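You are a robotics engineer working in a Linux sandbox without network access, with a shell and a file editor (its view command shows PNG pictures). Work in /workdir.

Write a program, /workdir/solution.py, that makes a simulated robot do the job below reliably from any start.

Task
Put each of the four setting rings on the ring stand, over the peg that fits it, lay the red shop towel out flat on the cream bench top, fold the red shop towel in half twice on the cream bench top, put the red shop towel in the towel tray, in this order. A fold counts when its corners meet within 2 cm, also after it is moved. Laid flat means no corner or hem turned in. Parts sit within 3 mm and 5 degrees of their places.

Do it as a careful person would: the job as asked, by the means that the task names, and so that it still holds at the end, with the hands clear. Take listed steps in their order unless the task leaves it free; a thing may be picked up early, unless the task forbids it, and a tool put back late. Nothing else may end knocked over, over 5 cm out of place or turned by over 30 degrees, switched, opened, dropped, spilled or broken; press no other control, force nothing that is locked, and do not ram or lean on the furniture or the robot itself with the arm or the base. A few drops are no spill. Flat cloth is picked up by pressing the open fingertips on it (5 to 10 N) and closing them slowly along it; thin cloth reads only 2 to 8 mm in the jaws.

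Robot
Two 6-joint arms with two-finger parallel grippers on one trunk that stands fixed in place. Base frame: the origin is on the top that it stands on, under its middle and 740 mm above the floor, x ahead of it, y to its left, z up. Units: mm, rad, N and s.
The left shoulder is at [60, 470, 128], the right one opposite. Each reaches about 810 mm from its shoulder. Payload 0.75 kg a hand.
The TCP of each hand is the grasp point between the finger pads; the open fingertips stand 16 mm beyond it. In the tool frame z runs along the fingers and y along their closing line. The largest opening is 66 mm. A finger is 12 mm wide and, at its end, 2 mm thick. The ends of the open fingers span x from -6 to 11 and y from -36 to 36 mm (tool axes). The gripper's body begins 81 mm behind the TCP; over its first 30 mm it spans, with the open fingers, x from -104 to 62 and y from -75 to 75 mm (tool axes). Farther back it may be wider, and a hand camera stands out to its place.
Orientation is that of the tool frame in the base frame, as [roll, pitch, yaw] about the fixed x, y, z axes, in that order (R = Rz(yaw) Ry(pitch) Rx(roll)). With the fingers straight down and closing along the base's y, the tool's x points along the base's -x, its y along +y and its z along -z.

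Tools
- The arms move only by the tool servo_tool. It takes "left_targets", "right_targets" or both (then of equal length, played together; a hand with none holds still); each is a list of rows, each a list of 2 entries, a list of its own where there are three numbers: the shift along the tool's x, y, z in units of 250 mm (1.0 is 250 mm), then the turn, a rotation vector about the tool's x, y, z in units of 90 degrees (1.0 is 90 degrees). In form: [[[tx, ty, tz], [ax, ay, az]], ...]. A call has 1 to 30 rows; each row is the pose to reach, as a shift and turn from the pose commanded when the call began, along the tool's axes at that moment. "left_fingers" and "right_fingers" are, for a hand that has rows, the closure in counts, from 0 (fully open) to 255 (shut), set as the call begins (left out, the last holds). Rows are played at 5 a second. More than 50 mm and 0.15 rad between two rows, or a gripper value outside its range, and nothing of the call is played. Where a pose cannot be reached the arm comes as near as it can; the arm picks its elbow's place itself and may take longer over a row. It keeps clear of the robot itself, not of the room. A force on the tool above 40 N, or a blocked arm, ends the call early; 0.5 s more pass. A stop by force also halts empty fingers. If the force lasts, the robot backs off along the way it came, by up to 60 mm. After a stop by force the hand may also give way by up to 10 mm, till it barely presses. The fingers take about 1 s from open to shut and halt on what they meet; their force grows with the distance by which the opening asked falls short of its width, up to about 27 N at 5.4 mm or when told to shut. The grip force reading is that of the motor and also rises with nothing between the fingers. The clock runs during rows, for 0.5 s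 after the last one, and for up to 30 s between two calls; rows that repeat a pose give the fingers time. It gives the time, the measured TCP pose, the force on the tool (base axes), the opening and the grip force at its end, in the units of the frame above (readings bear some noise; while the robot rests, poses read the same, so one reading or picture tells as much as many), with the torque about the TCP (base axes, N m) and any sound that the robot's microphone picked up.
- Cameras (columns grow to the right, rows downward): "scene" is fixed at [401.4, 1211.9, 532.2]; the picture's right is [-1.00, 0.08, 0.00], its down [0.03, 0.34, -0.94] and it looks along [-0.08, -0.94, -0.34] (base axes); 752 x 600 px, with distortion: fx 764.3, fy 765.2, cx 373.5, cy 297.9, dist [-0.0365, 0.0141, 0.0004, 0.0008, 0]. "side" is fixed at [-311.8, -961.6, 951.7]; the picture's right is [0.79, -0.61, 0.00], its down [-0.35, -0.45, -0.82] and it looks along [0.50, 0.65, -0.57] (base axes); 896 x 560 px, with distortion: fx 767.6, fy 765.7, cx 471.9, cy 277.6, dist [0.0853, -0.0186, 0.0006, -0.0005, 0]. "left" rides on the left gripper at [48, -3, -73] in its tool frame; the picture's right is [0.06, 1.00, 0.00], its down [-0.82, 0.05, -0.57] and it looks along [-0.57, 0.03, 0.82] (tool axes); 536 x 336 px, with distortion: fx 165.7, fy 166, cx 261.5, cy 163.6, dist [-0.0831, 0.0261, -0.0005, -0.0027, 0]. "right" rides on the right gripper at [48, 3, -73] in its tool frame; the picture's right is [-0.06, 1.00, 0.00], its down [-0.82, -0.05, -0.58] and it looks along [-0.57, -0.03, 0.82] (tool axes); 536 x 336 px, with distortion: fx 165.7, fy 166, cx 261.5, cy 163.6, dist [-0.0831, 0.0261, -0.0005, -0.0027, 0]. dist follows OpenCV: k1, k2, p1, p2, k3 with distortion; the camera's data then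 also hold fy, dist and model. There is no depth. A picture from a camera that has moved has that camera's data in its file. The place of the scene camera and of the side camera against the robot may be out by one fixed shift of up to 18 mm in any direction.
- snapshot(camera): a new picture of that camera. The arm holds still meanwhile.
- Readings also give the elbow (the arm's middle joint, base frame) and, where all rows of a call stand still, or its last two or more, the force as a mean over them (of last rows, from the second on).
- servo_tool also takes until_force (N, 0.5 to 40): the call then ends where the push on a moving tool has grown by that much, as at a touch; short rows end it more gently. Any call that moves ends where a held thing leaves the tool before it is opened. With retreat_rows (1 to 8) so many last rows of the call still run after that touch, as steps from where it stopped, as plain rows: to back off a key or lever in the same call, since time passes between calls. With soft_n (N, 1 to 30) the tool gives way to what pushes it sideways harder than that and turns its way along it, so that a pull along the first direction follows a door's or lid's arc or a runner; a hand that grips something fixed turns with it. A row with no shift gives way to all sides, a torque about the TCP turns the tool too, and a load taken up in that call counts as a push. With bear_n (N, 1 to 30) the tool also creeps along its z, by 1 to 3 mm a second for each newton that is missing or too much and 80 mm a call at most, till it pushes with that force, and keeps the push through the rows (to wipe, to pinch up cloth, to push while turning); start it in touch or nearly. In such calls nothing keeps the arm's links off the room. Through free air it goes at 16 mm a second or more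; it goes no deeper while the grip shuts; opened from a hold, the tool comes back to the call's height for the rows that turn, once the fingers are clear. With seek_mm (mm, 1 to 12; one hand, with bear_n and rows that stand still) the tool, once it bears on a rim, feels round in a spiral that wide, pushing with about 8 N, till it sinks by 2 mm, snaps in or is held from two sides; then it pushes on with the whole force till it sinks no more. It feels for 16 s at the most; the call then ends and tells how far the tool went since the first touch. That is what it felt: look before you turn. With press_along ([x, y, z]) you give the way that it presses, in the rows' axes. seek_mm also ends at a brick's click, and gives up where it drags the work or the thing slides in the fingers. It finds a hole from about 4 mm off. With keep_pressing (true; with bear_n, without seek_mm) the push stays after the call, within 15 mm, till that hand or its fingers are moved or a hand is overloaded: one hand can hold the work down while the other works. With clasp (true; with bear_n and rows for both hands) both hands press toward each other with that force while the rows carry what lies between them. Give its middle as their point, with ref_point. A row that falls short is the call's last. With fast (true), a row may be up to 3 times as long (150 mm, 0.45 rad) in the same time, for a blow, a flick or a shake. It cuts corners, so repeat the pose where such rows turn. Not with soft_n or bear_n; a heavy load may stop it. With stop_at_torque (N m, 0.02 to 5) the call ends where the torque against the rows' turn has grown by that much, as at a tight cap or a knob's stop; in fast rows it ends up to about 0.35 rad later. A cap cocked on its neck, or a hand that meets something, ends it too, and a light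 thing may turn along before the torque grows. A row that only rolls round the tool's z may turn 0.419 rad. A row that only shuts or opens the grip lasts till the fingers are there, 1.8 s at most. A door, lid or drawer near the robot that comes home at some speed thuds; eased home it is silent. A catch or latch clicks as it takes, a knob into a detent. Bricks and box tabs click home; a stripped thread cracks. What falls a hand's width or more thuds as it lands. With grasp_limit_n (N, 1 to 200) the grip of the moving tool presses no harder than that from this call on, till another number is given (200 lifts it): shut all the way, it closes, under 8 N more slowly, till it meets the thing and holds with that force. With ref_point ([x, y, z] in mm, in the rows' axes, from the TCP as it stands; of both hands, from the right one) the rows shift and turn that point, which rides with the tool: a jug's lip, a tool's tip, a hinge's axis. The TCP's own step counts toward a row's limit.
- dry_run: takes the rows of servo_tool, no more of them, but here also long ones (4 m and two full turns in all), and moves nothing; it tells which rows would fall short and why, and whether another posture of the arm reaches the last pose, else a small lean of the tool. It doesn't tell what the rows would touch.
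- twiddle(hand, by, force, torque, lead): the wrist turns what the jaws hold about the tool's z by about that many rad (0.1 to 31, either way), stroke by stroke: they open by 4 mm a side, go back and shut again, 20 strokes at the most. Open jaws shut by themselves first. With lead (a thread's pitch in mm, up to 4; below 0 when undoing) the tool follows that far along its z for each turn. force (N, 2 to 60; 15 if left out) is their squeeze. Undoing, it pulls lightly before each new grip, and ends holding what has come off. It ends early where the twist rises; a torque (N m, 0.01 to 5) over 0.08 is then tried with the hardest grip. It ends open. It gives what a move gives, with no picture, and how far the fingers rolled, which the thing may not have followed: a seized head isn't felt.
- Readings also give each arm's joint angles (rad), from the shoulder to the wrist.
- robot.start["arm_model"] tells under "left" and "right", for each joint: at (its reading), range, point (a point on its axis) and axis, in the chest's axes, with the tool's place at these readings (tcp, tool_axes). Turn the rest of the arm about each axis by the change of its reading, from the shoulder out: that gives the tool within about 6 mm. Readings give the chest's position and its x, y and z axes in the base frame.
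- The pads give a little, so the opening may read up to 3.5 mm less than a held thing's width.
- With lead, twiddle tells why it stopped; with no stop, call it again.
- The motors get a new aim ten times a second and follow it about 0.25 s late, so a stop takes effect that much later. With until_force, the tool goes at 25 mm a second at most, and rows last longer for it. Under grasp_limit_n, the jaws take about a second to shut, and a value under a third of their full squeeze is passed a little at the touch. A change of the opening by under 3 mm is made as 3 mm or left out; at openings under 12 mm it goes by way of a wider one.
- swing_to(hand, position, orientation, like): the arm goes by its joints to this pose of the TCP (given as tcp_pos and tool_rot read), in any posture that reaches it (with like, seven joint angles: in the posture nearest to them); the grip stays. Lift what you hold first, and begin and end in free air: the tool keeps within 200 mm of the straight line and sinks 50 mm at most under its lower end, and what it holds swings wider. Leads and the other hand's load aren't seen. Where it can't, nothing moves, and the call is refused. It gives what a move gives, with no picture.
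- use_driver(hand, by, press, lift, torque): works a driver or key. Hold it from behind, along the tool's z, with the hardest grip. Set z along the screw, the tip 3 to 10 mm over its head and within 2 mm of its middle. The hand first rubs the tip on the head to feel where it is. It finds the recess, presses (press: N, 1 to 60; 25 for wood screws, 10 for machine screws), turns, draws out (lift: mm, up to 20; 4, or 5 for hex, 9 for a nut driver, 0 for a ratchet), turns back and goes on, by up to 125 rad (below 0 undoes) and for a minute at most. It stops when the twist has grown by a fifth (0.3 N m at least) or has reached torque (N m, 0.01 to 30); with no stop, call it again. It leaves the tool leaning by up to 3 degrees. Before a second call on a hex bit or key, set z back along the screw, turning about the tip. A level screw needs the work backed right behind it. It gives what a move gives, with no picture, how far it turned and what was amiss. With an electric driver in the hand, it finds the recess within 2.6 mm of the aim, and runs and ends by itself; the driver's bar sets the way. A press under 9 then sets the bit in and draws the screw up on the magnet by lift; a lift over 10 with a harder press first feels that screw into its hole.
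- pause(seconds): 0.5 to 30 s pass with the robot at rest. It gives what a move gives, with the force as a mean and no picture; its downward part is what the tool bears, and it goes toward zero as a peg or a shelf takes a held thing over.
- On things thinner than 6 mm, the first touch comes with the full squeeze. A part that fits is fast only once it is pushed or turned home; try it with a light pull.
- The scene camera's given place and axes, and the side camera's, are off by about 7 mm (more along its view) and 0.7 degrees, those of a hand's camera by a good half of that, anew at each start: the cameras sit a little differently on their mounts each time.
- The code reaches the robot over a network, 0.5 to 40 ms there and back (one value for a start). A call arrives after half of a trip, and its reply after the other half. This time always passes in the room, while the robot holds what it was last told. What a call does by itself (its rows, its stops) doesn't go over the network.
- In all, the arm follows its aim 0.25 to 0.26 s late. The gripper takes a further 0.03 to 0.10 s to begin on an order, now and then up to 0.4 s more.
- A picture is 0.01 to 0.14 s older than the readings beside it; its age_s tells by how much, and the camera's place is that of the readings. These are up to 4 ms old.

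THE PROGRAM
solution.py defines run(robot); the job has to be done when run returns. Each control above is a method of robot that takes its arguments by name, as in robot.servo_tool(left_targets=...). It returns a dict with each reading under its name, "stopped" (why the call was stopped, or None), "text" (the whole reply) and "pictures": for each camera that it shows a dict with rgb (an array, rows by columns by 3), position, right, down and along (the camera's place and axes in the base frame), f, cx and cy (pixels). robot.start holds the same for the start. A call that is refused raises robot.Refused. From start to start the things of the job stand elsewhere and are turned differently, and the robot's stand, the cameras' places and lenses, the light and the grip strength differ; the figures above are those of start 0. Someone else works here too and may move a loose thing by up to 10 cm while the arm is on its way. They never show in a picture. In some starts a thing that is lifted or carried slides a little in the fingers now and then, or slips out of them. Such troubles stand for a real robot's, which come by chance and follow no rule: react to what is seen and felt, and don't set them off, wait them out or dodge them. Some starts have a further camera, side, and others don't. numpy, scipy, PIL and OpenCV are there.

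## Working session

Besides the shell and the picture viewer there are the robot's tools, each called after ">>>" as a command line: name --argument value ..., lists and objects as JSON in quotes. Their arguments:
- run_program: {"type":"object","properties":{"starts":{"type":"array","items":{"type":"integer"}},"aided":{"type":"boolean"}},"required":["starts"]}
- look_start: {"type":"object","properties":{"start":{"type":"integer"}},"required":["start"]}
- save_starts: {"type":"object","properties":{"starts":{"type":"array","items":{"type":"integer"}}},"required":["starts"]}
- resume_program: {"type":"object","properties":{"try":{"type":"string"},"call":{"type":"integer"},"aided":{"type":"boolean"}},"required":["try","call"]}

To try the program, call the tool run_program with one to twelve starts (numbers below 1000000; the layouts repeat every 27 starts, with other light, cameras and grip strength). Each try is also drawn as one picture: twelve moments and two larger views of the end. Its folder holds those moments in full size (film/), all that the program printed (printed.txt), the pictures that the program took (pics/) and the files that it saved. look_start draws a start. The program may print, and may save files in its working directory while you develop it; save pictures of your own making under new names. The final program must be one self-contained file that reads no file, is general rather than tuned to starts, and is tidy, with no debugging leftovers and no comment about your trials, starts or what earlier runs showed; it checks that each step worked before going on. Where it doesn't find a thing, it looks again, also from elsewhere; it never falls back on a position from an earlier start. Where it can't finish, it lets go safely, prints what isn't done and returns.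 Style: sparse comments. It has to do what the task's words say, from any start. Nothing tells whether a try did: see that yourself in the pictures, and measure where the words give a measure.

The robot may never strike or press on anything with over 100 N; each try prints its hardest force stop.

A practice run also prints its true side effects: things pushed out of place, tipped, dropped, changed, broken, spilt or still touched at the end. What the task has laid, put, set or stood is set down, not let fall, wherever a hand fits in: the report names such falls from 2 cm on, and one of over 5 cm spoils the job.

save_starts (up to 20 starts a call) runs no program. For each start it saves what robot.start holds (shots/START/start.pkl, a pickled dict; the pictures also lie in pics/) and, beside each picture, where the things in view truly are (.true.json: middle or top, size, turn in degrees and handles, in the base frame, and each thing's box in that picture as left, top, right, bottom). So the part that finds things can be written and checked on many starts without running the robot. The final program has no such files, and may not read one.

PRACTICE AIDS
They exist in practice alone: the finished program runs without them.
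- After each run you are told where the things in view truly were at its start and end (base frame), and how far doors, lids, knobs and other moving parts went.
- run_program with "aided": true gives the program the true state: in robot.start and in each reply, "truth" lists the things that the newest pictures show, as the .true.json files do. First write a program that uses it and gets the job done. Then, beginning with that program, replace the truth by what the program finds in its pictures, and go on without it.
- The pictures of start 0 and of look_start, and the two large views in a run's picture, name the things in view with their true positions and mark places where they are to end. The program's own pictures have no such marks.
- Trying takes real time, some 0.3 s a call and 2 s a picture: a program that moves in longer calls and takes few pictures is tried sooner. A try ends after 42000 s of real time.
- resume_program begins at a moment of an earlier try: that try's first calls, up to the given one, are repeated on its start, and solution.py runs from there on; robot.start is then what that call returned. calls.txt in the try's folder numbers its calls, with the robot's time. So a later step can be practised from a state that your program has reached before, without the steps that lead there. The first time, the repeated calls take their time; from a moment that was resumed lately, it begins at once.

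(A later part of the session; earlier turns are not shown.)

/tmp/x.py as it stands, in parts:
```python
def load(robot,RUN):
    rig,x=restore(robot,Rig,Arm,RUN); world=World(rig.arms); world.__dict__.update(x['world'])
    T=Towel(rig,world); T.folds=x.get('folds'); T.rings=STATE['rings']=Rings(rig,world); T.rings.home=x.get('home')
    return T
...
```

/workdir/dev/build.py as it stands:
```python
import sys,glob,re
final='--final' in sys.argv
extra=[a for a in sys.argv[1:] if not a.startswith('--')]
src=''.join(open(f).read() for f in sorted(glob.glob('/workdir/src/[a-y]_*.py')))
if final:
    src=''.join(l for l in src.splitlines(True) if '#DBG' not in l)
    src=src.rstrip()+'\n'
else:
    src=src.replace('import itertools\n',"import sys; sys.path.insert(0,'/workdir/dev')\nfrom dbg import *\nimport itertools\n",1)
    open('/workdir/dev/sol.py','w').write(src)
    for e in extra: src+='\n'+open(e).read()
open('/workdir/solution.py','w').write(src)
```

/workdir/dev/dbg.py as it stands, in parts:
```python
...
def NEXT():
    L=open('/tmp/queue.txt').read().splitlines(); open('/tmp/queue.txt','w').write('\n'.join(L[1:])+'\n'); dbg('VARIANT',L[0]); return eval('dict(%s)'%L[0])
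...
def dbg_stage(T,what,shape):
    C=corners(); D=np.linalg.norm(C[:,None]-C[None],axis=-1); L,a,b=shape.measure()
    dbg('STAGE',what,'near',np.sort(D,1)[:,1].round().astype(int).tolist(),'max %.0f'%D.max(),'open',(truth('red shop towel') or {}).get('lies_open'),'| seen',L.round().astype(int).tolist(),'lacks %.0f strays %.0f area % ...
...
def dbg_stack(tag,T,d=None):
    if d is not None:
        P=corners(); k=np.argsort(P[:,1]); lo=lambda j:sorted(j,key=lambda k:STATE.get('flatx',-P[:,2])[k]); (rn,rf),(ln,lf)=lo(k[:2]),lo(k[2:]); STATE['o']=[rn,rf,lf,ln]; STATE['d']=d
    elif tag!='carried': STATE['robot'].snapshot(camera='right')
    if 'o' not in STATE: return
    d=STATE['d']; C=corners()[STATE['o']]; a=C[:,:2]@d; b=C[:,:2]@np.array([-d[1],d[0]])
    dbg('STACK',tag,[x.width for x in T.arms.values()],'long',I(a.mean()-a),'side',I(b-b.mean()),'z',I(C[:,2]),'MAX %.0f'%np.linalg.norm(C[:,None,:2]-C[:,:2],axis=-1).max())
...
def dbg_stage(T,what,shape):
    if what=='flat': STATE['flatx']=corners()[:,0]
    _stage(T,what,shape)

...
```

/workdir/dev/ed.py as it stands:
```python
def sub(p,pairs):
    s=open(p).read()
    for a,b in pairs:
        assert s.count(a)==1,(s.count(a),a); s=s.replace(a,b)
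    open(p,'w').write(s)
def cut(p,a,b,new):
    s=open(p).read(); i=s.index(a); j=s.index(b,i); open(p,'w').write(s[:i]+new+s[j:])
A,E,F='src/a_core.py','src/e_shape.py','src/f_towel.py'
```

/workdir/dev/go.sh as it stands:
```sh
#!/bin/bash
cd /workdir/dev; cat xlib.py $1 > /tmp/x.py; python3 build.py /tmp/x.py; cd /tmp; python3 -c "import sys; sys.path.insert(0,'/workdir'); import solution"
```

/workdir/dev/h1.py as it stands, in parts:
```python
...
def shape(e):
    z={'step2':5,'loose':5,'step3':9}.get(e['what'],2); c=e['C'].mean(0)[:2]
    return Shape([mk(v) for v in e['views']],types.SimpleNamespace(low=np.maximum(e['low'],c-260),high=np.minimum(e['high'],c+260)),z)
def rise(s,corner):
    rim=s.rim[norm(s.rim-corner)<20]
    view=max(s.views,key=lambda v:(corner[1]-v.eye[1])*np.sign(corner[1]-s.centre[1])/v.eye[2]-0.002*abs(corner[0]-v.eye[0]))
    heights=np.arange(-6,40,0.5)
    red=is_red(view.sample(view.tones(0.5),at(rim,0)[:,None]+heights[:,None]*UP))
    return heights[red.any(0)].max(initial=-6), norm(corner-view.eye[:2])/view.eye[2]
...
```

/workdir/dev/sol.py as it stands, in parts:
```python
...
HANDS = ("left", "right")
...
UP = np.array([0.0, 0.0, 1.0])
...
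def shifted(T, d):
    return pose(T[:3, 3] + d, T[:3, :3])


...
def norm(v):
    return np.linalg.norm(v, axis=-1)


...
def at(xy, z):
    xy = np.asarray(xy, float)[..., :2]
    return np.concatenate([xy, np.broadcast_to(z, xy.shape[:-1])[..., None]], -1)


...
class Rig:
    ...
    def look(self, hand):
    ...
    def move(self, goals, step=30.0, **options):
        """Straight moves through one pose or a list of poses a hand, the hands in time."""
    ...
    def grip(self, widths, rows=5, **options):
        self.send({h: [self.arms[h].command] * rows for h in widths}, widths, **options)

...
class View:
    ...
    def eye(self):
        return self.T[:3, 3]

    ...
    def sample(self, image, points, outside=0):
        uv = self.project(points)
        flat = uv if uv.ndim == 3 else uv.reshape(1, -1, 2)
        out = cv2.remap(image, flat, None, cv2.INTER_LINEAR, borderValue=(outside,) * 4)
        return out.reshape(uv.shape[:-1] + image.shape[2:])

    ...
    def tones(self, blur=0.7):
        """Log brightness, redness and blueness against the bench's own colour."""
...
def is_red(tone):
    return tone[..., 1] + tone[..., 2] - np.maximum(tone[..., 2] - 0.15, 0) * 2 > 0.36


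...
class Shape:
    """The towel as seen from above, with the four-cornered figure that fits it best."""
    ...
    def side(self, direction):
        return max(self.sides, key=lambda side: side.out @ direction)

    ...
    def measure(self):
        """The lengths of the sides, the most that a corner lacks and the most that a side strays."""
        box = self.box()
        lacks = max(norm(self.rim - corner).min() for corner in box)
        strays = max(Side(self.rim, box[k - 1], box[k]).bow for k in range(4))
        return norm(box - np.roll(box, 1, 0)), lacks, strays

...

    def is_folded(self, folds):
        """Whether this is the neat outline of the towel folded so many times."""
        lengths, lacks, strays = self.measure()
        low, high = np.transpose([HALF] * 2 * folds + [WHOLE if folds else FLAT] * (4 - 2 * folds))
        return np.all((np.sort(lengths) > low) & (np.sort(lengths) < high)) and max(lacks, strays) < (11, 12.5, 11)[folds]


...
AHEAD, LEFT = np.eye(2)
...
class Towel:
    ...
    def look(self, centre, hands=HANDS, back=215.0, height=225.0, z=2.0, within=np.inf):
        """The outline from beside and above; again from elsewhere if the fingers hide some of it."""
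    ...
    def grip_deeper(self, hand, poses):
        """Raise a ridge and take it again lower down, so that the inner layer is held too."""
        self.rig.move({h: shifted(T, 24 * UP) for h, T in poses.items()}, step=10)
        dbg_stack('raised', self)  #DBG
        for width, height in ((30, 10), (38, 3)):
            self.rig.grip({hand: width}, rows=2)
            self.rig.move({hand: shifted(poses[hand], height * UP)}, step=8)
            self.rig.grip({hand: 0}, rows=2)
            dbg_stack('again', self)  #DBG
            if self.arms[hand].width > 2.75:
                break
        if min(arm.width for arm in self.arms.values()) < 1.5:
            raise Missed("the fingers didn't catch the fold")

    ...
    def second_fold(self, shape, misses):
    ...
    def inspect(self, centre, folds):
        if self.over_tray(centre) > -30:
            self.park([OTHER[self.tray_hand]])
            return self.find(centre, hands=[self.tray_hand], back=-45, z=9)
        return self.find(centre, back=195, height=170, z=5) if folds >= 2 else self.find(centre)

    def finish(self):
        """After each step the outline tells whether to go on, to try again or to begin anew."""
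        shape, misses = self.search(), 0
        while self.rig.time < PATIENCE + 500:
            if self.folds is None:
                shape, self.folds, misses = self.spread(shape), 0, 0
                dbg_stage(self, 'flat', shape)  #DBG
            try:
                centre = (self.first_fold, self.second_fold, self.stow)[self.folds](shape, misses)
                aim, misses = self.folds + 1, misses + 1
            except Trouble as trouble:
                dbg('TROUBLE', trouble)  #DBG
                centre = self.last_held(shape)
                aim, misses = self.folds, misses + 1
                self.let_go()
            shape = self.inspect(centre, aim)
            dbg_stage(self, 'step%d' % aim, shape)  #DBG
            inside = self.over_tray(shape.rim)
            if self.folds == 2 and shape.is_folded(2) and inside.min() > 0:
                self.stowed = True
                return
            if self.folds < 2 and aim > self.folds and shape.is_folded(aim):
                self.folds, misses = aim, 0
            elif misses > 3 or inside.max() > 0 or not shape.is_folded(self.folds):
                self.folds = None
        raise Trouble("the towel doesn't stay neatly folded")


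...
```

```bash
cd /workdir && python3 - <<'EOF'
import sys; sys.path.insert(0,'dev')
from ed import *
sub(E,[('''    def is_folded(self, folds):''','''    def rise(self, side):
        """How much higher than the rest of a side its last corner stands, by the most slanting view."""
        corner, heights = side.start + side.length * side.along, np.arange(-10, 40, 0.5)
        view = max(self.views, key=lambda view: (corner - view.eye[:2]) @ side.out / view.eye[2])
        rim = self.rim[side.t > -12]
        high = 0.5 * is_red(view.sample(view.tones(0.5), at(rim, 0)[:, None] + np.outer(heights, UP))).sum(1)
        away = norm(rim - corner)
        return high[away < 15].max() - np.percentile(high[(away > 25) & (away < 90)], 30)

    def is_folded(self, folds):'''),
('''        return np.all((np.sort(lengths) > low) & (np.sort(lengths) < high)) and max(lacks, strays) < (11, 12.5, 11)[folds]
''','''        return (np.all((np.sort(lengths) > low) & (np.sort(lengths) < high))
                and max(lacks, strays) < (11, 12.5, 11)[folds] and (folds < 2 or self.rise(self.side(LEFT)) < 10))
''')])
sub(F,[("self.arms[hand].width > 2.75","self.arms[hand].width > 3.42")])
EOF
cat > dev/x_k5.py <<'EOF'
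def run0(robot):
    v=NEXT(); T=load(robot,v.pop('ck')); s=Shape([T.rig.look(h) for h in HANDS],T.world)
    def grip_deeper(hand, poses):
        T.rig.move({h: shifted(P, 24 * UP) for h, P in poses.items()}, step=10)
        dbg_stack('raised', T)
        for width, height in v['grips']:
            T.rig.grip({hand: width}, rows=2)
            T.rig.move({hand: shifted(poses[hand], height * UP)}, step=8)
            T.rig.grip({hand: 0}, rows=2)
            dbg_stack('again', T)
    T.grip_deeper=grip_deeper
    s=T.inspect(T.second_fold(s,0),2); dbg_stage(T,'step2',s); dbg('RISE',s.rise(s.side(LEFT)),s.is_folded(2))
EOF
bash dev/go.sh x_k5.py
cat > dev/h3.py <<'EOF'
from h1 import *
for e in D:
    if e['what'] in sys.argv[1:]:
        s=shape(e); C=e['C']
        if max(s.measure()[1:])<13: print(e['name'],int(C[:,2].max()),'%.0f'%norm(C[:,None]-C).max(),'%.1f'%s.rise(s.side(LEFT)),int(s.is_folded(2)))
EOF
python3 dev/h3.py step2 loose | sort -k4 -n | tail -18 | paste - - -; echo; python3 dev/h3.py step3 | sort -k4 -n | tail -6 | paste - - -; grep -E "KEEP step1" -A1 runs/161_start754/log.txt | grep checkpoint
cat > /tmp/queue.txt <<'EOF'
ck='161_start754/ck_509',grips=[(30,10)]
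ck='161_start754/ck_509',grips=[(30,10),(38,3)]
ck='161_start754/ck_509',grips=[(30,10),(30,5)]
EOF
```

```text
159_631@341 6 20 7.0 1	159_631@354 7 19 7.0 1	147_541@630 11 16 7.5 1
159_712@349 15 17 7.5 1	158_553@387 14 15 8.0 1	159_669@283 15 19 8.0 1
159_715@270 10 13 8.5 1	159_669@270 15 19 10.5 0	161_755@624 16 17 10.6 0
158_577@298 12 24 11.2 0	158_577@683 12 18 12.0 0	159_685@278 8 21 12.1 0
161_740@696 17 19 12.5 0	161_754@1259 18 22 13.0 0	158_615@341 15 20 13.1 0
161_739@566 16 17 14.2 0	158_550@475 28 28 15.5 0	147_551@1787 18 25 16.5 0

147_547@486 10 9 13.0 0	147_552@667 17 15 14.0 0	158_615@358 18 14 14.2 0
158_526@454 11 18 14.5 0	147_542@482 11 9 16.5 0	159_658@351 11 10 16.9 0
[509 843s] checkpoint 509 10:52:03
[663 1109s] checkpoint 663 11:06:45
[677 1134s] checkpoint 677 11:07:43
[835 1424s] checkpoint 835 11:23:41
[1233 2014s] checkpoint 1233 11:49:35
```

```bash
cd /workdir && python3 - <<'EOF'
import sys; sys.path.insert(0,'dev')
from ed import *
sub(E,[('''        return (np.all((np.sort(lengths) > low) & (np.sort(lengths) < high))
                and max(lacks, strays) < (11, 12.5, 11)[folds] and (folds < 2 or self.rise(self.side(LEFT)) < 10))
''','''        return np.all((np.sort(lengths) > low) & (np.sort(lengths) < high)) and max(lacks, strays) < (11, 12.5, 11)[folds]
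''')])
sub(F,[('''                self.folds, misses = aim, 0
''','''                gaping = aim == 2 and shape.rise(shape.side(LEFT)) > 11
                self.folds, misses = None if gaping else aim, 0
''')])
EOF
bash dev/go.sh x_k5.py; cat /tmp/queue.txt; sed -n 507,511p runs/161_start754/calls.txt
```

```text
ck='161_start754/ck_509',grips=[(30,10)]
ck='161_start754/ck_509',grips=[(30,10),(38,3)]
ck='161_start754/ck_509',grips=[(30,10),(30,5)]
507 843.2 s servo_tool
508 843.3 s snapshot
509 843.3 s snapshot
510 847.2 s servo_tool
511 848.8 s servo_tool
```

>>> resume_program --try "161_start754" --call 509 --aided true

```text
start 754: the program ran to its end; ended at 886 s after 28 calls; force stops 0; side effects: none; picture: runs/162_start754/film.png
truly, at the start (base frame, mm): ring stand middle [499.0, 320.0, 21.0], turned -83.0 degrees; tiny setting ring middle [320.0, -76.0, 8.0], turned -144.0 degrees; small setting ring middle [502.0, -263.0, 8.0], turned -61.0 degrees; middle setting ring middle [491.0, -403.0, 8.0], turned -86.0 degrees; large setting ring middle [380.0, 221.0, 8.0], turned 42.0 degrees; red shop towel middle [284.0, 367.0, 18.0], its own corners [[266.0, 340.0, 1.0], [223.0, 308.0, 18.0], [234.0, 306.0, 18.0], [332.0, 472.0, 1.0]], 24% lying open; cream bench top top [285.0, 80.0, 0.0], turned -90.0 degrees; towel tray top [270.0, -270.0, 4.0], turned -90.0 degrees; towel tray middle [270.0, -270.0, 15.0], turned -90.0 degrees
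truly, at the end (base frame, mm): ring stand middle [567.0, 332.0, 21.0], turned -54.0 degrees; tiny setting ring middle [513.0, 407.0, 28.0], turned -97.0 degrees; small setting ring middle [544.0, 364.0, 28.0], turned -10.0 degrees; middle setting ring middle [578.0, 318.0, 28.0], turned -46.0 degrees; large setting ring middle [616.0, 264.0, 28.0], turned 37.0 degrees; red shop towel middle [296.0, 79.0, 5.0], its own corners [[214.0, 128.0, 1.0], [208.0, 139.0, 2.0], [216.0, 149.0, 5.0], [232.0, 163.0, 3.0]], 27% lying open; cream bench top top [285.0, 80.0, 0.0], turned -90.0 degrees; towel tray top [270.0, -270.0, 4.0], turned -90.0 degrees; towel tray middle [270.0, -270.0, 15.0], turned -90.0 degrees
```

>>> resume_program --try "161_start754" --call 509 --aided true

```text
start 754: the program ran to its end; ended at 890 s after 32 calls; force stops 0; side effects: none; picture: runs/163_start754/film.png
truly, at the start (base frame, mm): ring stand middle [499.0, 320.0, 21.0], turned -83.0 degrees; tiny setting ring middle [320.0, -76.0, 8.0], turned -144.0 degrees; small setting ring middle [502.0, -263.0, 8.0], turned -61.0 degrees; middle setting ring middle [491.0, -403.0, 8.0], turned -86.0 degrees; large setting ring middle [380.0, 221.0, 8.0], turned 42.0 degrees; red shop towel middle [284.0, 367.0, 18.0], its own corners [[266.0, 340.0, 1.0], [223.0, 308.0, 18.0], [234.0, 306.0, 18.0], [332.0, 472.0, 1.0]], 24% lying open; cream bench top top [285.0, 80.0, 0.0], turned -90.0 degrees; towel tray top [270.0, -270.0, 4.0], turned -90.0 degrees; towel tray middle [270.0, -270.0, 15.0], turned -90.0 degrees
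truly, at the end (base frame, mm): ring stand middle [567.0, 332.0, 21.0], turned -54.0 degrees; tiny setting ring middle [513.0, 407.0, 28.0], turned -97.0 degrees; small setting ring middle [544.0, 364.0, 28.0], turned -10.0 degrees; middle setting ring middle [578.0, 318.0, 28.0], turned -46.0 degrees; large setting ring middle [616.0, 264.0, 28.0], turned 37.0 degrees; red shop towel middle [286.0, 63.0, 4.0], its own corners [[197.0, 108.0, 1.0], [201.0, 120.0, 6.0], [195.0, 116.0, 7.0], [198.0, 117.0, 4.0]], 26% lying open; cream bench top top [285.0, 80.0, 0.0], turned -90.0 degrees; towel tray top [270.0, -270.0, 4.0], turned -90.0 degrees; towel tray middle [270.0, -270.0, 15.0], turned -90.0 degrees
```

>>> resume_program --try "161_start754" --call 509 --aided true

```text
start 754: the program ran to its end; ended at 894 s after 32 calls; force stops 0; side effects: none; picture: runs/164_start754/film.png
truly, at the start (base frame, mm): ring stand middle [499.0, 320.0, 21.0], turned -83.0 degrees; tiny setting ring middle [320.0, -76.0, 8.0], turned -144.0 degrees; small setting ring middle [502.0, -263.0, 8.0], turned -61.0 degrees; middle setting ring middle [491.0, -403.0, 8.0], turned -86.0 degrees; large setting ring middle [380.0, 221.0, 8.0], turned 42.0 degrees; red shop towel middle [284.0, 367.0, 18.0], its own corners [[266.0, 340.0, 1.0], [223.0, 308.0, 18.0], [234.0, 306.0, 18.0], [332.0, 472.0, 1.0]], 24% lying open; cream bench top top [285.0, 80.0, 0.0], turned -90.0 degrees; towel tray top [270.0, -270.0, 4.0], turned -90.0 degrees; towel tray middle [270.0, -270.0, 15.0], turned -90.0 degrees
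truly, at the end (base frame, mm): ring stand middle [567.0, 332.0, 21.0], turned -54.0 degrees; tiny setting ring middle [513.0, 407.0, 28.0], turned -97.0 degrees; small setting ring middle [544.0, 364.0, 28.0], turned -10.0 degrees; middle setting ring middle [578.0, 318.0, 28.0], turned -46.0 degrees; large setting ring middle [616.0, 264.0, 28.0], turned 37.0 degrees; red shop towel middle [290.0, 69.0, 5.0], its own corners [[201.0, 113.0, 1.0], [199.0, 120.0, 4.0], [209.0, 136.0, 7.0], [211.0, 139.0, 3.0]], 27% lying open; cream bench top top [285.0, 80.0, 0.0], turned -90.0 degrees; towel tray top [270.0, -270.0, 4.0], turned -90.0 degrees; towel tray middle [270.0, -270.0, 15.0], turned -90.0 degrees
```

```bash
cd /workdir; grep -h -E "VARIANT|STACK|STAGE|RISE|CRASH|Error" runs/16[2-4]_*/log.txt | cut -d'|' -f1,2 | cut -c1-170; echo; grep -E "STACK" runs/161_start754/log.txt | head -5
```

```text
[0 0s] VARIANT ck='161_start754/ck_509',grips=[(30,10)]
[511 843s] STACK before [65.9, 65.9] long [-158,-155,158,156] side [0,2,1,-3] z [3,1,5,5] MAX 316
[520 862s] STACK raised [4.1, 3.7] long [-137,-134,138,134] side [2,2,0,-4] z [2,1,5,6] MAX 275
[524 866s] STACK again [4.1, 3.7] long [-123,-133,131,125] side [-3,5,1,-3] z [1,1,5,5] MAX 264
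[528 873s] STACK carried [4.1, 3.3] long [-20,-11,3,27] side [-2,13,1,-12] z [29,14,26,48] MAX 48
[534 881s] STACK released [24.1, 24.4] long [-17,18,4,-6] side [-3,14,-2,-9] z [1,3,5,2] MAX 39
[537 886s] STAGE step2 near [13, 13, 13, 21] max 39 open 0.27 | seen [163, 170, 156, 151] lacks 18 strays 27 area 0.268 
[537 886s] RISE 4.50 False
[0 0s] VARIANT ck='161_start754/ck_509',grips=[(30,10),(38,3)]
[511 843s] STACK before [65.9, 65.9] long [-158,-155,158,156] side [0,2,1,-3] z [3,1,5,5] MAX 316
[520 862s] STACK raised [4.8, 3.7] long [-138,-135,137,135] side [1,1,1,-3] z [3,1,5,5] MAX 275
[524 866s] STACK again [4.8, 3.7] long [-122,-122,123,121] side [3,4,-2,-5] z [3,1,5,6] MAX 246
[528 871s] STACK again [4.8, 4.1] long [-101,-100,102,99] side [-1,-1,2,0] z [2,1,5,6] MAX 203
[532 878s] STACK carried [4.8, 4.1] long [-27,-9,12,25] side [2,0,-1,-2] z [52,51,54,65] MAX 52
[538 886s] STACK released [23.7, 24.1] long [-7,2,1,5] side [-1,0,-3,3] z [1,4,7,6] MAX 13
[541 890s] STAGE step2 near [10, 5, 4, 4] max 14 open 0.26 | seen [154, 157, 150, 152] lacks 6 strays 4 area 0.249 
[541 890s] RISE 2.50 True
[0 0s] VARIANT ck='161_start754/ck_509',grips=[(30,10),(30,5)]
[511 843s] STACK before [65.9, 65.9] long [-158,-155,158,156] side [0,2,1,-3] z [3,1,5,5] MAX 316
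[520 862s] STACK raised [4.1, 3.0] long [-138,-136,138,136] side [1,2,1,-3] z [3,1,5,5] MAX 276
[524 871s] STACK again [4.1, 4.4] long [-122,-123,124,120] side [0,2,1,-3] z [3,1,5,5] MAX 247
[528 875s] STACK again [4.1, 4.1] long [-106,-115,117,104] side [-3,3,3,-3] z [1,1,6,4] MAX 232
[532 882s] STACK carried [4.1, 4.1] long [-21,-9,12,17] side [-7,7,7,-8] z [50,32,37,62] MAX 38
[538 890s] STACK released [24.1, 24.1] long [-14,12,9,-7] side [-4,6,4,-6] z [1,3,7,4] MAX 28
[541 894s] STAGE step2 near [8, 8, 5, 5] max 28 open 0.27 | seen [158, 166, 158, 153] lacks 15 strays 17 area 0.263 
[541 894s] RISE 3.20 False

[509 843s] STACK before [65.9, 65.9] long [-158,-155,158,156] side [0,2,1,-3] z [3,1,5,5] MAX 316
[518 862s] STACK raised [4.1, 2.2] long [-137,-147,146,137] side [-4,4,4,-4] z [2,1,6,4] MAX 293
[522 866s] STACK again [4.1, 3.3] long [-124,-139,137,126] side [-5,6,4,-5] z [1,1,6,3] MAX 276
[526 873s] STACK carried [3.7, 3.3] long [-19,-9,11,16] side [-11,7,13,-10] z [28,8,12,35] MAX 38
[532 881s] STACK released [24.1, 24.4] long [-15,12,10,-7] side [-5,8,4,-8] z [1,3,6,3] MAX 30
```

```bash
cat > /tmp/queue.txt <<'EOF'
ck='161_start754/ck_509',grips=[(38,3)]
ck='161_start754/ck_509',grips=[(30,10),(38,3)]
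ck='161_start754/ck_509',grips=[(38,3)]
ck='161_start754/ck_509',grips=[(38,7)]
EOF
```

```text
(no output)
```

>>> resume_program --try "161_start754" --call 509 --aided true

```text
start 754: the program ran to its end; ended at 886 s after 28 calls; force stops 0; side effects: none; picture: runs/165_start754/film.png
truly, at the start (base frame, mm): ring stand middle [499.0, 320.0, 21.0], turned -83.0 degrees; tiny setting ring middle [320.0, -76.0, 8.0], turned -144.0 degrees; small setting ring middle [502.0, -263.0, 8.0], turned -61.0 degrees; middle setting ring middle [491.0, -403.0, 8.0], turned -86.0 degrees; large setting ring middle [380.0, 221.0, 8.0], turned 42.0 degrees; red shop towel middle [284.0, 367.0, 18.0], its own corners [[266.0, 340.0, 1.0], [223.0, 308.0, 18.0], [234.0, 306.0, 18.0], [332.0, 472.0, 1.0]], 24% lying open; cream bench top top [285.0, 80.0, 0.0], turned -90.0 degrees; towel tray top [270.0, -270.0, 4.0], turned -90.0 degrees; towel tray middle [270.0, -270.0, 15.0], turned -90.0 degrees
truly, at the end (base frame, mm): ring stand middle [567.0, 332.0, 21.0], turned -54.0 degrees; tiny setting ring middle [513.0, 407.0, 28.0], turned -97.0 degrees; small setting ring middle [544.0, 364.0, 28.0], turned -10.0 degrees; middle setting ring middle [578.0, 318.0, 28.0], turned -46.0 degrees; large setting ring middle [616.0, 264.0, 28.0], turned 37.0 degrees; red shop towel middle [293.0, 77.0, 5.0], its own corners [[209.0, 127.0, 1.0], [211.0, 140.0, 5.0], [220.0, 155.0, 5.0], [212.0, 142.0, 4.0]], 27% lying open; cream bench top top [285.0, 80.0, 0.0], turned -90.0 degrees; towel tray top [270.0, -270.0, 4.0], turned -90.0 degrees; towel tray middle [270.0, -270.0, 15.0], turned -90.0 degrees
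```

>>> resume_program --try "161_start754" --call 509 --aided true

```text
start 754: the program ran to its end; ended at 890 s after 32 calls; force stops 0; side effects: none; picture: runs/166_start754/film.png
truly, at the start (base frame, mm): ring stand middle [499.0, 320.0, 21.0], turned -83.0 degrees; tiny setting ring middle [320.0, -76.0, 8.0], turned -144.0 degrees; small setting ring middle [502.0, -263.0, 8.0], turned -61.0 degrees; middle setting ring middle [491.0, -403.0, 8.0], turned -86.0 degrees; large setting ring middle [380.0, 221.0, 8.0], turned 42.0 degrees; red shop towel middle [284.0, 367.0, 18.0], its own corners [[266.0, 340.0, 1.0], [223.0, 308.0, 18.0], [234.0, 306.0, 18.0], [332.0, 472.0, 1.0]], 24% lying open; cream bench top top [285.0, 80.0, 0.0], turned -90.0 degrees; towel tray top [270.0, -270.0, 4.0], turned -90.0 degrees; towel tray middle [270.0, -270.0, 15.0], turned -90.0 degrees
truly, at the end (base frame, mm): ring stand middle [567.0, 332.0, 21.0], turned -54.0 degrees; tiny setting ring middle [513.0, 407.0, 28.0], turned -97.0 degrees; small setting ring middle [544.0, 364.0, 28.0], turned -10.0 degrees; middle setting ring middle [578.0, 318.0, 28.0], turned -46.0 degrees; large setting ring middle [616.0, 264.0, 28.0], turned 37.0 degrees; red shop towel middle [287.0, 61.0, 5.0], its own corners [[192.0, 97.0, 1.0], [193.0, 106.0, 4.0], [199.0, 115.0, 6.0], [208.0, 128.0, 2.0]], 27% lying open; cream bench top top [285.0, 80.0, 0.0], turned -90.0 degrees; towel tray top [270.0, -270.0, 4.0], turned -90.0 degrees; towel tray middle [270.0, -270.0, 15.0], turned -90.0 degrees
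```

>>> resume_program --try "161_start754" --call 509 --aided true

```text
start 754: the program ran to its end; ended at 886 s after 28 calls; force stops 0; side effects: none; picture: runs/167_start754/film.png
truly, at the start (base frame, mm): ring stand middle [499.0, 320.0, 21.0], turned -83.0 degrees; tiny setting ring middle [320.0, -76.0, 8.0], turned -144.0 degrees; small setting ring middle [502.0, -263.0, 8.0], turned -61.0 degrees; middle setting ring middle [491.0, -403.0, 8.0], turned -86.0 degrees; large setting ring middle [380.0, 221.0, 8.0], turned 42.0 degrees; red shop towel middle [284.0, 367.0, 18.0], its own corners [[266.0, 340.0, 1.0], [223.0, 308.0, 18.0], [234.0, 306.0, 18.0], [332.0, 472.0, 1.0]], 24% lying open; cream bench top top [285.0, 80.0, 0.0], turned -90.0 degrees; towel tray top [270.0, -270.0, 4.0], turned -90.0 degrees; towel tray middle [270.0, -270.0, 15.0], turned -90.0 degrees
truly, at the end (base frame, mm): ring stand middle [567.0, 332.0, 21.0], turned -54.0 degrees; tiny setting ring middle [513.0, 407.0, 28.0], turned -97.0 degrees; small setting ring middle [544.0, 364.0, 28.0], turned -10.0 degrees; middle setting ring middle [578.0, 318.0, 28.0], turned -46.0 degrees; large setting ring middle [616.0, 264.0, 28.0], turned 37.0 degrees; red shop towel middle [293.0, 76.0, 4.0], its own corners [[209.0, 125.0, 1.0], [210.0, 140.0, 5.0], [213.0, 148.0, 5.0], [211.0, 141.0, 3.0]], 26% lying open; cream bench top top [285.0, 80.0, 0.0], turned -90.0 degrees; towel tray top [270.0, -270.0, 4.0], turned -90.0 degrees; towel tray middle [270.0, -270.0, 15.0], turned -90.0 degrees
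```

>>> resume_program --try "161_start754" --call 509 --aided true

```text
start 754: the program ran to its end; ended at 886 s after 28 calls; force stops 0; side effects: none; picture: runs/168_start754/film.png
truly, at the start (base frame, mm): ring stand middle [499.0, 320.0, 21.0], turned -83.0 degrees; tiny setting ring middle [320.0, -76.0, 8.0], turned -144.0 degrees; small setting ring middle [502.0, -263.0, 8.0], turned -61.0 degrees; middle setting ring middle [491.0, -403.0, 8.0], turned -86.0 degrees; large setting ring middle [380.0, 221.0, 8.0], turned 42.0 degrees; red shop towel middle [284.0, 367.0, 18.0], its own corners [[266.0, 340.0, 1.0], [223.0, 308.0, 18.0], [234.0, 306.0, 18.0], [332.0, 472.0, 1.0]], 24% lying open; cream bench top top [285.0, 80.0, 0.0], turned -90.0 degrees; towel tray top [270.0, -270.0, 4.0], turned -90.0 degrees; towel tray middle [270.0, -270.0, 15.0], turned -90.0 degrees
truly, at the end (base frame, mm): ring stand middle [567.0, 332.0, 21.0], turned -54.0 degrees; tiny setting ring middle [513.0, 407.0, 28.0], turned -97.0 degrees; small setting ring middle [544.0, 364.0, 28.0], turned -10.0 degrees; middle setting ring middle [578.0, 318.0, 28.0], turned -46.0 degrees; large setting ring middle [616.0, 264.0, 28.0], turned 37.0 degrees; red shop towel middle [292.0, 75.0, 5.0], its own corners [[208.0, 125.0, 1.0], [205.0, 134.0, 5.0], [212.0, 141.0, 5.0], [213.0, 142.0, 3.0]], 26% lying open; cream bench top top [285.0, 80.0, 0.0], turned -90.0 degrees; towel tray top [270.0, -270.0, 4.0], turned -90.0 degrees; towel tray middle [270.0, -270.0, 15.0], turned -90.0 degrees
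```

```bash
cd /workdir; grep -h -E "VARIANT|STACK|STAGE|RISE|CRASH|Error" runs/16[5-8]_*/log.txt | grep -v before | cut -d'|' -f1,2 | cut -c1-170; echo; grep -h -E "STACK (raised|again|carried|released)" runs/161_*/log.txt runs/159_*/log.txt runs/158_*/log.txt runs/147_*/log.txt | awk '{gsub(/[\[\]]/,"",$6); if($4=="released") print "MAX",$NF,$10; else if ($4=="carried") printf "%s ",$6; else printf "%s %s ",$6,$8}' | sort -k7 -n
```

```text
[0 0s] VARIANT ck='161_start754/ck_509',grips=[(38,3)]
[520 862s] STACK raised [4.8, 3.7] long [-138,-135,138,136] side [1,1,1,-3] z [3,1,5,5] MAX 276
[524 867s] STACK again [4.8, 4.1] long [-123,-124,128,118] side [0,2,3,-5] z [2,1,5,3] MAX 252
[528 873s] STACK carried [4.8, 4.1] long [-26,-7,16,18] side [0,-2,10,-7] z [31,30,25,45] MAX 45
[534 882s] STACK released [24.1, 24.1] long [-14,1,14,-1] side [-4,-1,7,-2] z [1,4,5,5] MAX 30
[537 886s] STAGE step2 near [14, 2, 15, 2] max 30 open 0.27 | seen [155, 159, 161, 160] lacks 15 strays 14 area 0.265 
[537 886s] RISE 4.50 False
[0 0s] VARIANT ck='161_start754/ck_509',grips=[(30,10),(38,3)]
[520 862s] STACK raised [4.1, 3.3] long [-137,-134,137,135] side [1,1,1,-3] z [3,1,5,5] MAX 274
[524 866s] STACK again [4.1, 4.1] long [-122,-123,123,121] side [1,3,-1,-3] z [2,1,5,6] MAX 246
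[528 870s] STACK again [4.1, 4.1] long [-103,-104,105,101] side [-1,0,2,0] z [3,1,5,5] MAX 208
[532 877s] STACK carried [3.7, 4.1] long [-18,-6,8,15] side [-4,11,-2,-6] z [50,32,50,60] MAX 33
[538 886s] STACK released [23.7, 24.1] long [-15,17,4,-6] side [-6,10,1,-5] z [1,2,6,4] MAX 35
[541 890s] STAGE step2 near [10, 10, 11, 16] max 35 open 0.27 | seen [154, 163, 164, 160] lacks 21 strays 28 area 0.266 
[541 890s] RISE 5.50 False
[0 0s] VARIANT ck='161_start754/ck_509',grips=[(38,3)]
[520 862s] STACK raised [4.1, 3.7] long [-138,-135,138,136] side [2,2,0,-4] z [3,1,5,5] MAX 276
[524 867s] STACK again [4.1, 4.1] long [-121,-120,124,118] side [2,3,0,-4] z [3,1,5,5] MAX 245
[528 874s] STACK carried [4.1, 3.7] long [-27,-9,14,21] side [1,0,6,-7] z [33,32,28,47] MAX 49
[534 882s] STACK released [24.1, 23.7] long [-14,3,10,1] side [-2,0,2,-1] z [1,3,5,5] MAX 23
[537 886s] STAGE step2 near [16, 2, 8, 2] max 24 open 0.26 | seen [159, 160, 154, 154] lacks 8 strays 4 area 0.260 
[537 886s] RISE 4.00 True
[0 0s] VARIANT ck='161_start754/ck_509',grips=[(38,7)]
[520 862s] STACK raised [4.1, 3.3] long [-137,-135,137,135] side [2,2,0,-4] z [3,1,5,5] MAX 274
[524 867s] STACK again [4.1, 4.1] long [-124,-125,128,122] side [-2,0,3,-2] z [3,1,5,5] MAX 253
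[528 874s] STACK carried [4.1, 3.7] long [-23,-10,7,25] side [2,2,3,-7] z [32,28,29,51] MAX 49
[534 882s] STACK released [24.1, 23.7] long [-11,7,6,-2] side [-1,3,2,-4] z [1,3,5,5] MAX 18
[537 886s] STAGE step2 near [10, 10, 2, 2] max 18 open 0.26 | seen [154, 159, 151, 155] lacks 8 strays 4 area 0.254 
[537 886s] RISE 2.50 True

3.4 [-140,-132,137,134] 3.8 [-125,-119,122,121] 3.8 MAX 10 [2,5,-3,-4]
3.2 [-139,-137,140,135] 3.9 [-124,-123,127,121] 3.9 MAX 11 [3,4,-4,-3]
3.5 [-138,-137,139,135] 3.5 [-124,-125,126,123] 3.5 MAX 11 [-1,2,1,-1]
3.8 [-135,-141,137,138] 3.5 [-120,-127,124,124] 3.5 MAX 11 [0,-1,3,-1]
5.4 [-136,-136,140,131] 4.5 [-122,-123,127,118] 4.2 MAX 11 [-1,-1,0,2]
3.1 [-138,-136,140,133] 3.5 [-125,-123,128,120] 3.5 MAX 12 [2,2,-6,1]
3.3 [-137,-139,139,138] 4.0 [-124,-126,126,123] 4.0 MAX 12 [3,-1,0,-2]
3.5 [-134,-134,139,130] 4.2 [-122,-123,126,118] 4.2 MAX 12 [0,2,-2,-1]
5.0 [-137,-140,139,138] 4.3 [-125,-128,128,126] 4.1 MAX 12 [4,-1,1,-5]
2.6 [-135,-140,138,137] 3.6 [-119,-124,122,122] 3.6 MAX 13 [3,-7,3,0]
2.9 [-137,-136,139,134] 3.6 [-124,-123,125,121] 3.6 MAX 13 [2,3,0,-4]
3.2 [-136,-135,138,132] 3.6 [-124,-124,127,120] 3.6 MAX 13 [2,2,-2,-2]
3.3 [-138,-137,139,137] 3.7 [-124,-123,124,123] 3.7 MAX 13 [1,5,-4,-3]
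3.5 [-128,-137,130,134] 3.8 [-120,-126,123,123] 3.8 MAX 13 [1,4,1,-6]
6.0 [-139,-139,138,139] 4.5 [-126,-127,127,127] 4.2 MAX 13 [-3,-1,7,-3]
6.2 [-135,-136,140,132] 4.6 [-122,-123,126,119] 4.4 MAX 13 [-3,0,1,1]
3.5 [-134,-141,138,138] 4.5 [-120,-127,124,124] 4.5 MAX 14 [4,0,-1,-4]
3.6 [-135,-138,136,136] 3.6 [-121,-125,124,123] 3.6 MAX 14 [1,0,2,-3]
3.8 [-137,-135,139,133] 3.8 [-122,-123,126,119] 3.8 MAX 14 [1,4,1,-5]
2.9 [-137,-139,137,138] 4.2 [-124,-126,125,124] 4.2 MAX 15 [0,0,2,-3]
3.0 [-129,-138,133,135] 3.7 [-116,-126,121,121] 3.7 MAX 15 [7,1,-1,-7]
3.3 [-138,-136,139,135] 4.0 [-124,-123,126,121] 4.0 MAX 15 [-1,5,0,-4]
3.4 [-133,-132,136,129] 4.2 [-122,-123,126,119] 4.2 MAX 15 [4,1,-2,-4]
3.8 [-132,-134,135,131] 4.2 [-120,-122,123,119] 3.8 MAX 15 [-3,9,-2,-4]
4.2 [-132,-140,137,136] 4.5 [-119,-128,124,123] 4.2 MAX 15 [3,-3,1,-2]
5.3 [-137,-140,140,138] 3.7 [-122,-126,125,124] 3.4 MAX 15 [1,-2,6,-4]
3.1 [-133,-141,135,139] 3.9 [-120,-127,122,124] 3.9 MAX 16 [5,0,-1,-3]
3.2 [-139,-135,140,135] 4.0 [-126,-123,126,122] 4.0 MAX 16 [-2,5,-1,-2]
3.3 [-134,-137,135,136] 4.0 [-121,-124,122,123] 4.0 MAX 16 [-2,0,5,-3]
3.7 [-137,-136,139,133] 4.1 [-122,-123,125,121] 4.1 MAX 16 [2,4,-2,-3]
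4.2 [-133,-138,137,135] 4.0 [-122,-124,125,122] 3.8 MAX 16 [5,2,1,-7]
4.5 [-134,-139,137,136] 3.8 [-120,-125,124,122] 3.8 MAX 16 [2,-1,0,-1]
5.9 [-131,-135,134,133] 5.1 [-121,-126,124,123] 4.6 MAX 16 [4,-7,0,2]
2.5 [-138,-144,142,141] 4.7 [-120,-127,124,123] 4.3 MAX 17 [5,2,-4,-4]
3.1 [-137,-139,139,138] 3.7 [-123,-124,124,122] 3.7 MAX 17 [0,0,1,0]
2.2 [-142,-140,145,137] 3.6 [-130,-127,135,123] 3.6 MAX 18 [1,-1,2,-1]
3.4 [-135,-138,135,139] 3.9 [-121,-125,122,124] 3.9 MAX 18 [-1,-5,5,1]
3.6 [-136,-140,138,139] 4.0 [-121,-124,123,122] 4.0 MAX 18 [1,2,-2,0]
4.4 [-132,-137,133,135] 3.7 [-121,-127,123,124] 3.7 MAX 18 [-1,2,6,-6]
5.5 [-137,-138,137,138] 4.2 [-124,-127,126,125] 4.0 MAX 18 [-5,-4,6,3]
3.1 [-134,-139,136,137] 3.8 [-122,-127,124,125] 3.8 MAX 19 [11,-8,-1,-1]
3.3 [-135,-135,139,132] 3.9 [-124,-126,130,119] 3.9 MAX 19 [1,5,-1,-5]
2.8 [-134,-138,135,136] 4.0 [-111,-127,119,119] 4.0 MAX 20 [-4,4,1,-1]
3.0 [-133,-143,138,139] 3.8 [-118,-134,126,126] 3.8 MAX 20 [1,2,3,-6]
2.5 [-134,-134,134,133] 3.7 [-120,-120,118,123] 3.7 MAX 21 [0,-5,7,-3]
3.0 [-139,-136,139,136] 3.6 [-139,-136,138,136] 3.6 MAX 21 [-4,7,2,-5]
3.3 [-140,-139,145,134] 4.1 [-129,-127,135,120] 4.1 MAX 21 [5,0,-3,-2]
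3.0 [-118,-141,128,131] 3.3 [-114,-135,125,125] 3.0 MAX 23 [-1,-1,3,-1]
3.4 [-140,-133,140,134] 3.6 [-128,-123,132,120] 3.4 MAX 26 [-2,7,4,-9]
3.6 [-132,-130,135,127] 4.0 [-122,-120,125,118] 3.9 MAX 27 [-4,-3,5,2]
3.3 [-138,-135,139,134] 4.1 [-122,-122,125,119] 3.7 MAX 29 [-13,-14,14,14]
2.2 [-137,-147,146,137] 3.3 [-124,-139,137,126] 3.3 MAX 30 [-5,8,4,-8]
3.3 [-129,-138,130,137] 3.3 [-124,-136,135,125] 3.3 MAX 30 [-3,8,4,-9]
3.6 [-135,-133,138,130] 4.3 [-122,-122,126,118] 3.6 MAX 30 [-13,-14,14,14]
3.8 [-139,-137,140,137] 3.5 [-126,-131,132,125] 3.2 MAX 30 [-4,10,2,-7]
2.6 [-142,-138,144,135] 3.7 [-130,-127,136,121] 3.7 MAX 33 [-3,-2,6,-2]
3.4 [-135,-140,137,137] 4.2 [-120,-125,124,120] 4.2 MAX 35 [7,-7,7,-6]
4.0 [-139,-137,141,135] 3.8 [-129,-127,134,122] 3.8 MAX 35 [-3,-4,10,-3]
2.5 [-140,-143,148,135] 3.4 [-126,-137,138,125] 3.4 MAX 37 [-4,12,1,-9]
3.4 [-132,-139,134,138] 4.7 [-119,-126,123,123] 4.3 MAX 40 [19,-8,-8,-3]
3.7 [-134,-128,132,130] 4.1 [-126,-124,128,122] 4.1 MAX 42 [8,-17,12,-3]
2.1 [-140,-143,143,141] 2.1 [-126,-135,135,125] 2.1 MAX 87 [-33,26,36,-28]
3.0 [-142,-134,140,135] 2.4 [-128,-123,131,119] 2.4 MAX 93 [-27,37,37,-48]
```

```bash
cd /workdir && python3 dev/build.py --final && wc solution.py && grep -nE "dbg|STATE|truth|imwrite|open\(" solution.py | head; python3 -c "import solution; print('ok')"; diff solution.py final160.py.txt
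```

```text
  2097  12433 100061 solution.py
ok
1385,1393d1384
<     def rise(self, side):
<         """How much higher than the rest of a side its last corner stands, by the most slanting view."""
<         corner, heights = side.start + side.length * side.along, np.arange(-10, 40, 0.5)
<         view = max(self.views, key=lambda view: (corner - view.eye[:2]) @ side.out / view.eye[2])
<         rim = self.rim[side.t > -12]
<         high = 0.5 * is_red(view.sample(view.tones(0.5), at(rim, 0)[:, None] + np.outer(heights, UP))).sum(1)
<         away = norm(rim - corner)
<         return high[away < 15].max() - np.percentile(high[(away > 25) & (away < 90)], 30)
< 
1942c1933
<             if self.arms[hand].width > 3.42:
---
>             if self.arms[hand].width > 2.75:
2012c2003
<         self.sweep({hand: tray[:2]}, {hand: R}, direction, [(-20, 75), (26, 50), (68, 20)], 14)
---
>         self.sweep({hand: tray[:2]}, {hand: R}, direction, [(-20, 75), (30, 50), (76, 20)], 14)
2054,2055c2045
<                 gaping = aim == 2 and shape.rise(shape.side(LEFT)) > 11
<                 self.folds, misses = None if gaping else aim, 0
---
>                 self.folds, misses = aim, 0
```

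```bash
cd /workdir && ls; ls runs 2>/dev/null | tail -30; cat dev/ends.py; cat dev/stages.py; ls /tmp/e160.txt; df -h /workdir
```

```text
dev
final160.py.txt
pics
runs
shots
solution.py
src
src_bak068
src_bak071
src_bak115
src_bak128
src_bak138
src_bak146
src_bak158
src_bak159
src_bak160
start0
160_start1001
160_start1002
160_start1003
160_start1004
160_start1005
160_start1013
160_start1014
160_start1015
160_start1016
160_start1017
160_start1018
161_start737
161_start738
161_start739
161_start740
161_start742
161_start749
161_start750
161_start751
161_start752
161_start753
161_start754
161_start755
162_start754
163_start754
164_start754
165_start754
166_start754
167_start754
168_start754
import numpy as np,sys
PEG=np.array([-92,-40,18,84.])
def rep(D):
    for s,(st0,st,R,C) in D.items():
        a=np.radians(st[2]); P=np.array(st[:2])+np.outer(PEG,[np.cos(a),np.sin(a)])
        C=np.array(C,float); d=np.linalg.norm(C[:,None]-C,axis=-1).max(); d2=np.linalg.norm(C[:,None,:2]-C[:,:2],axis=-1).max()
        print(s,'rings',np.linalg.norm(np.array(R)-P,axis=1).round(1),'stand moved %.0f'%np.linalg.norm(np.subtract(st[:2],st0[:2])),st[2]-st0[2],'corners 3D %.1f 2D %.1f'%(d,d2))
if __name__=='__main__': rep(eval(open(sys.argv[1]).read()))
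import sys,glob,cv2,numpy as np,os
rows=[]
for d in sorted(glob.glob('runs/%s_*'%sys.argv[1])):
    fs=sorted((int(os.path.basename(f).split('_')[0]),f) for f in glob.glob(d+'/pics/*.png'))
    pairs=[(a[1],b[1]) for a,b in zip(fs,fs[1:]) if b[0]==a[0]+1 and 'left' in a[1] and 'right' in b[1]]
    n=lambda p:int(os.path.basename(p[0]).split('_')[0])
    k=max(i for i in range(2,len(pairs)) if n(pairs[i])-n(pairs[i-2])<12)
    print(d,[n(p) for p in pairs[k-2:]])
    ims=[cv2.resize(cv2.imread(f)[146:336,165:365],None,fx=1.2,fy=1.2,interpolation=cv2.INTER_CUBIC) for f in (*pairs[k-2],*pairs[-2],*pairs[-1])]
    im=np.hstack(ims); cv2.putText(im,d[-4:],(4,18),0,.6,(0,255,255),2); rows.append(im)
for j in range(0,len(rows),6): cv2.imwrite('/tmp/st%d.png'%(j//6),np.vstack(rows[j:j+6]))
/tmp/e160.txt
Filesystem      Size  Used Avail Use% Mounted on
/dev/vda        252G   15G   67G  19% /
```

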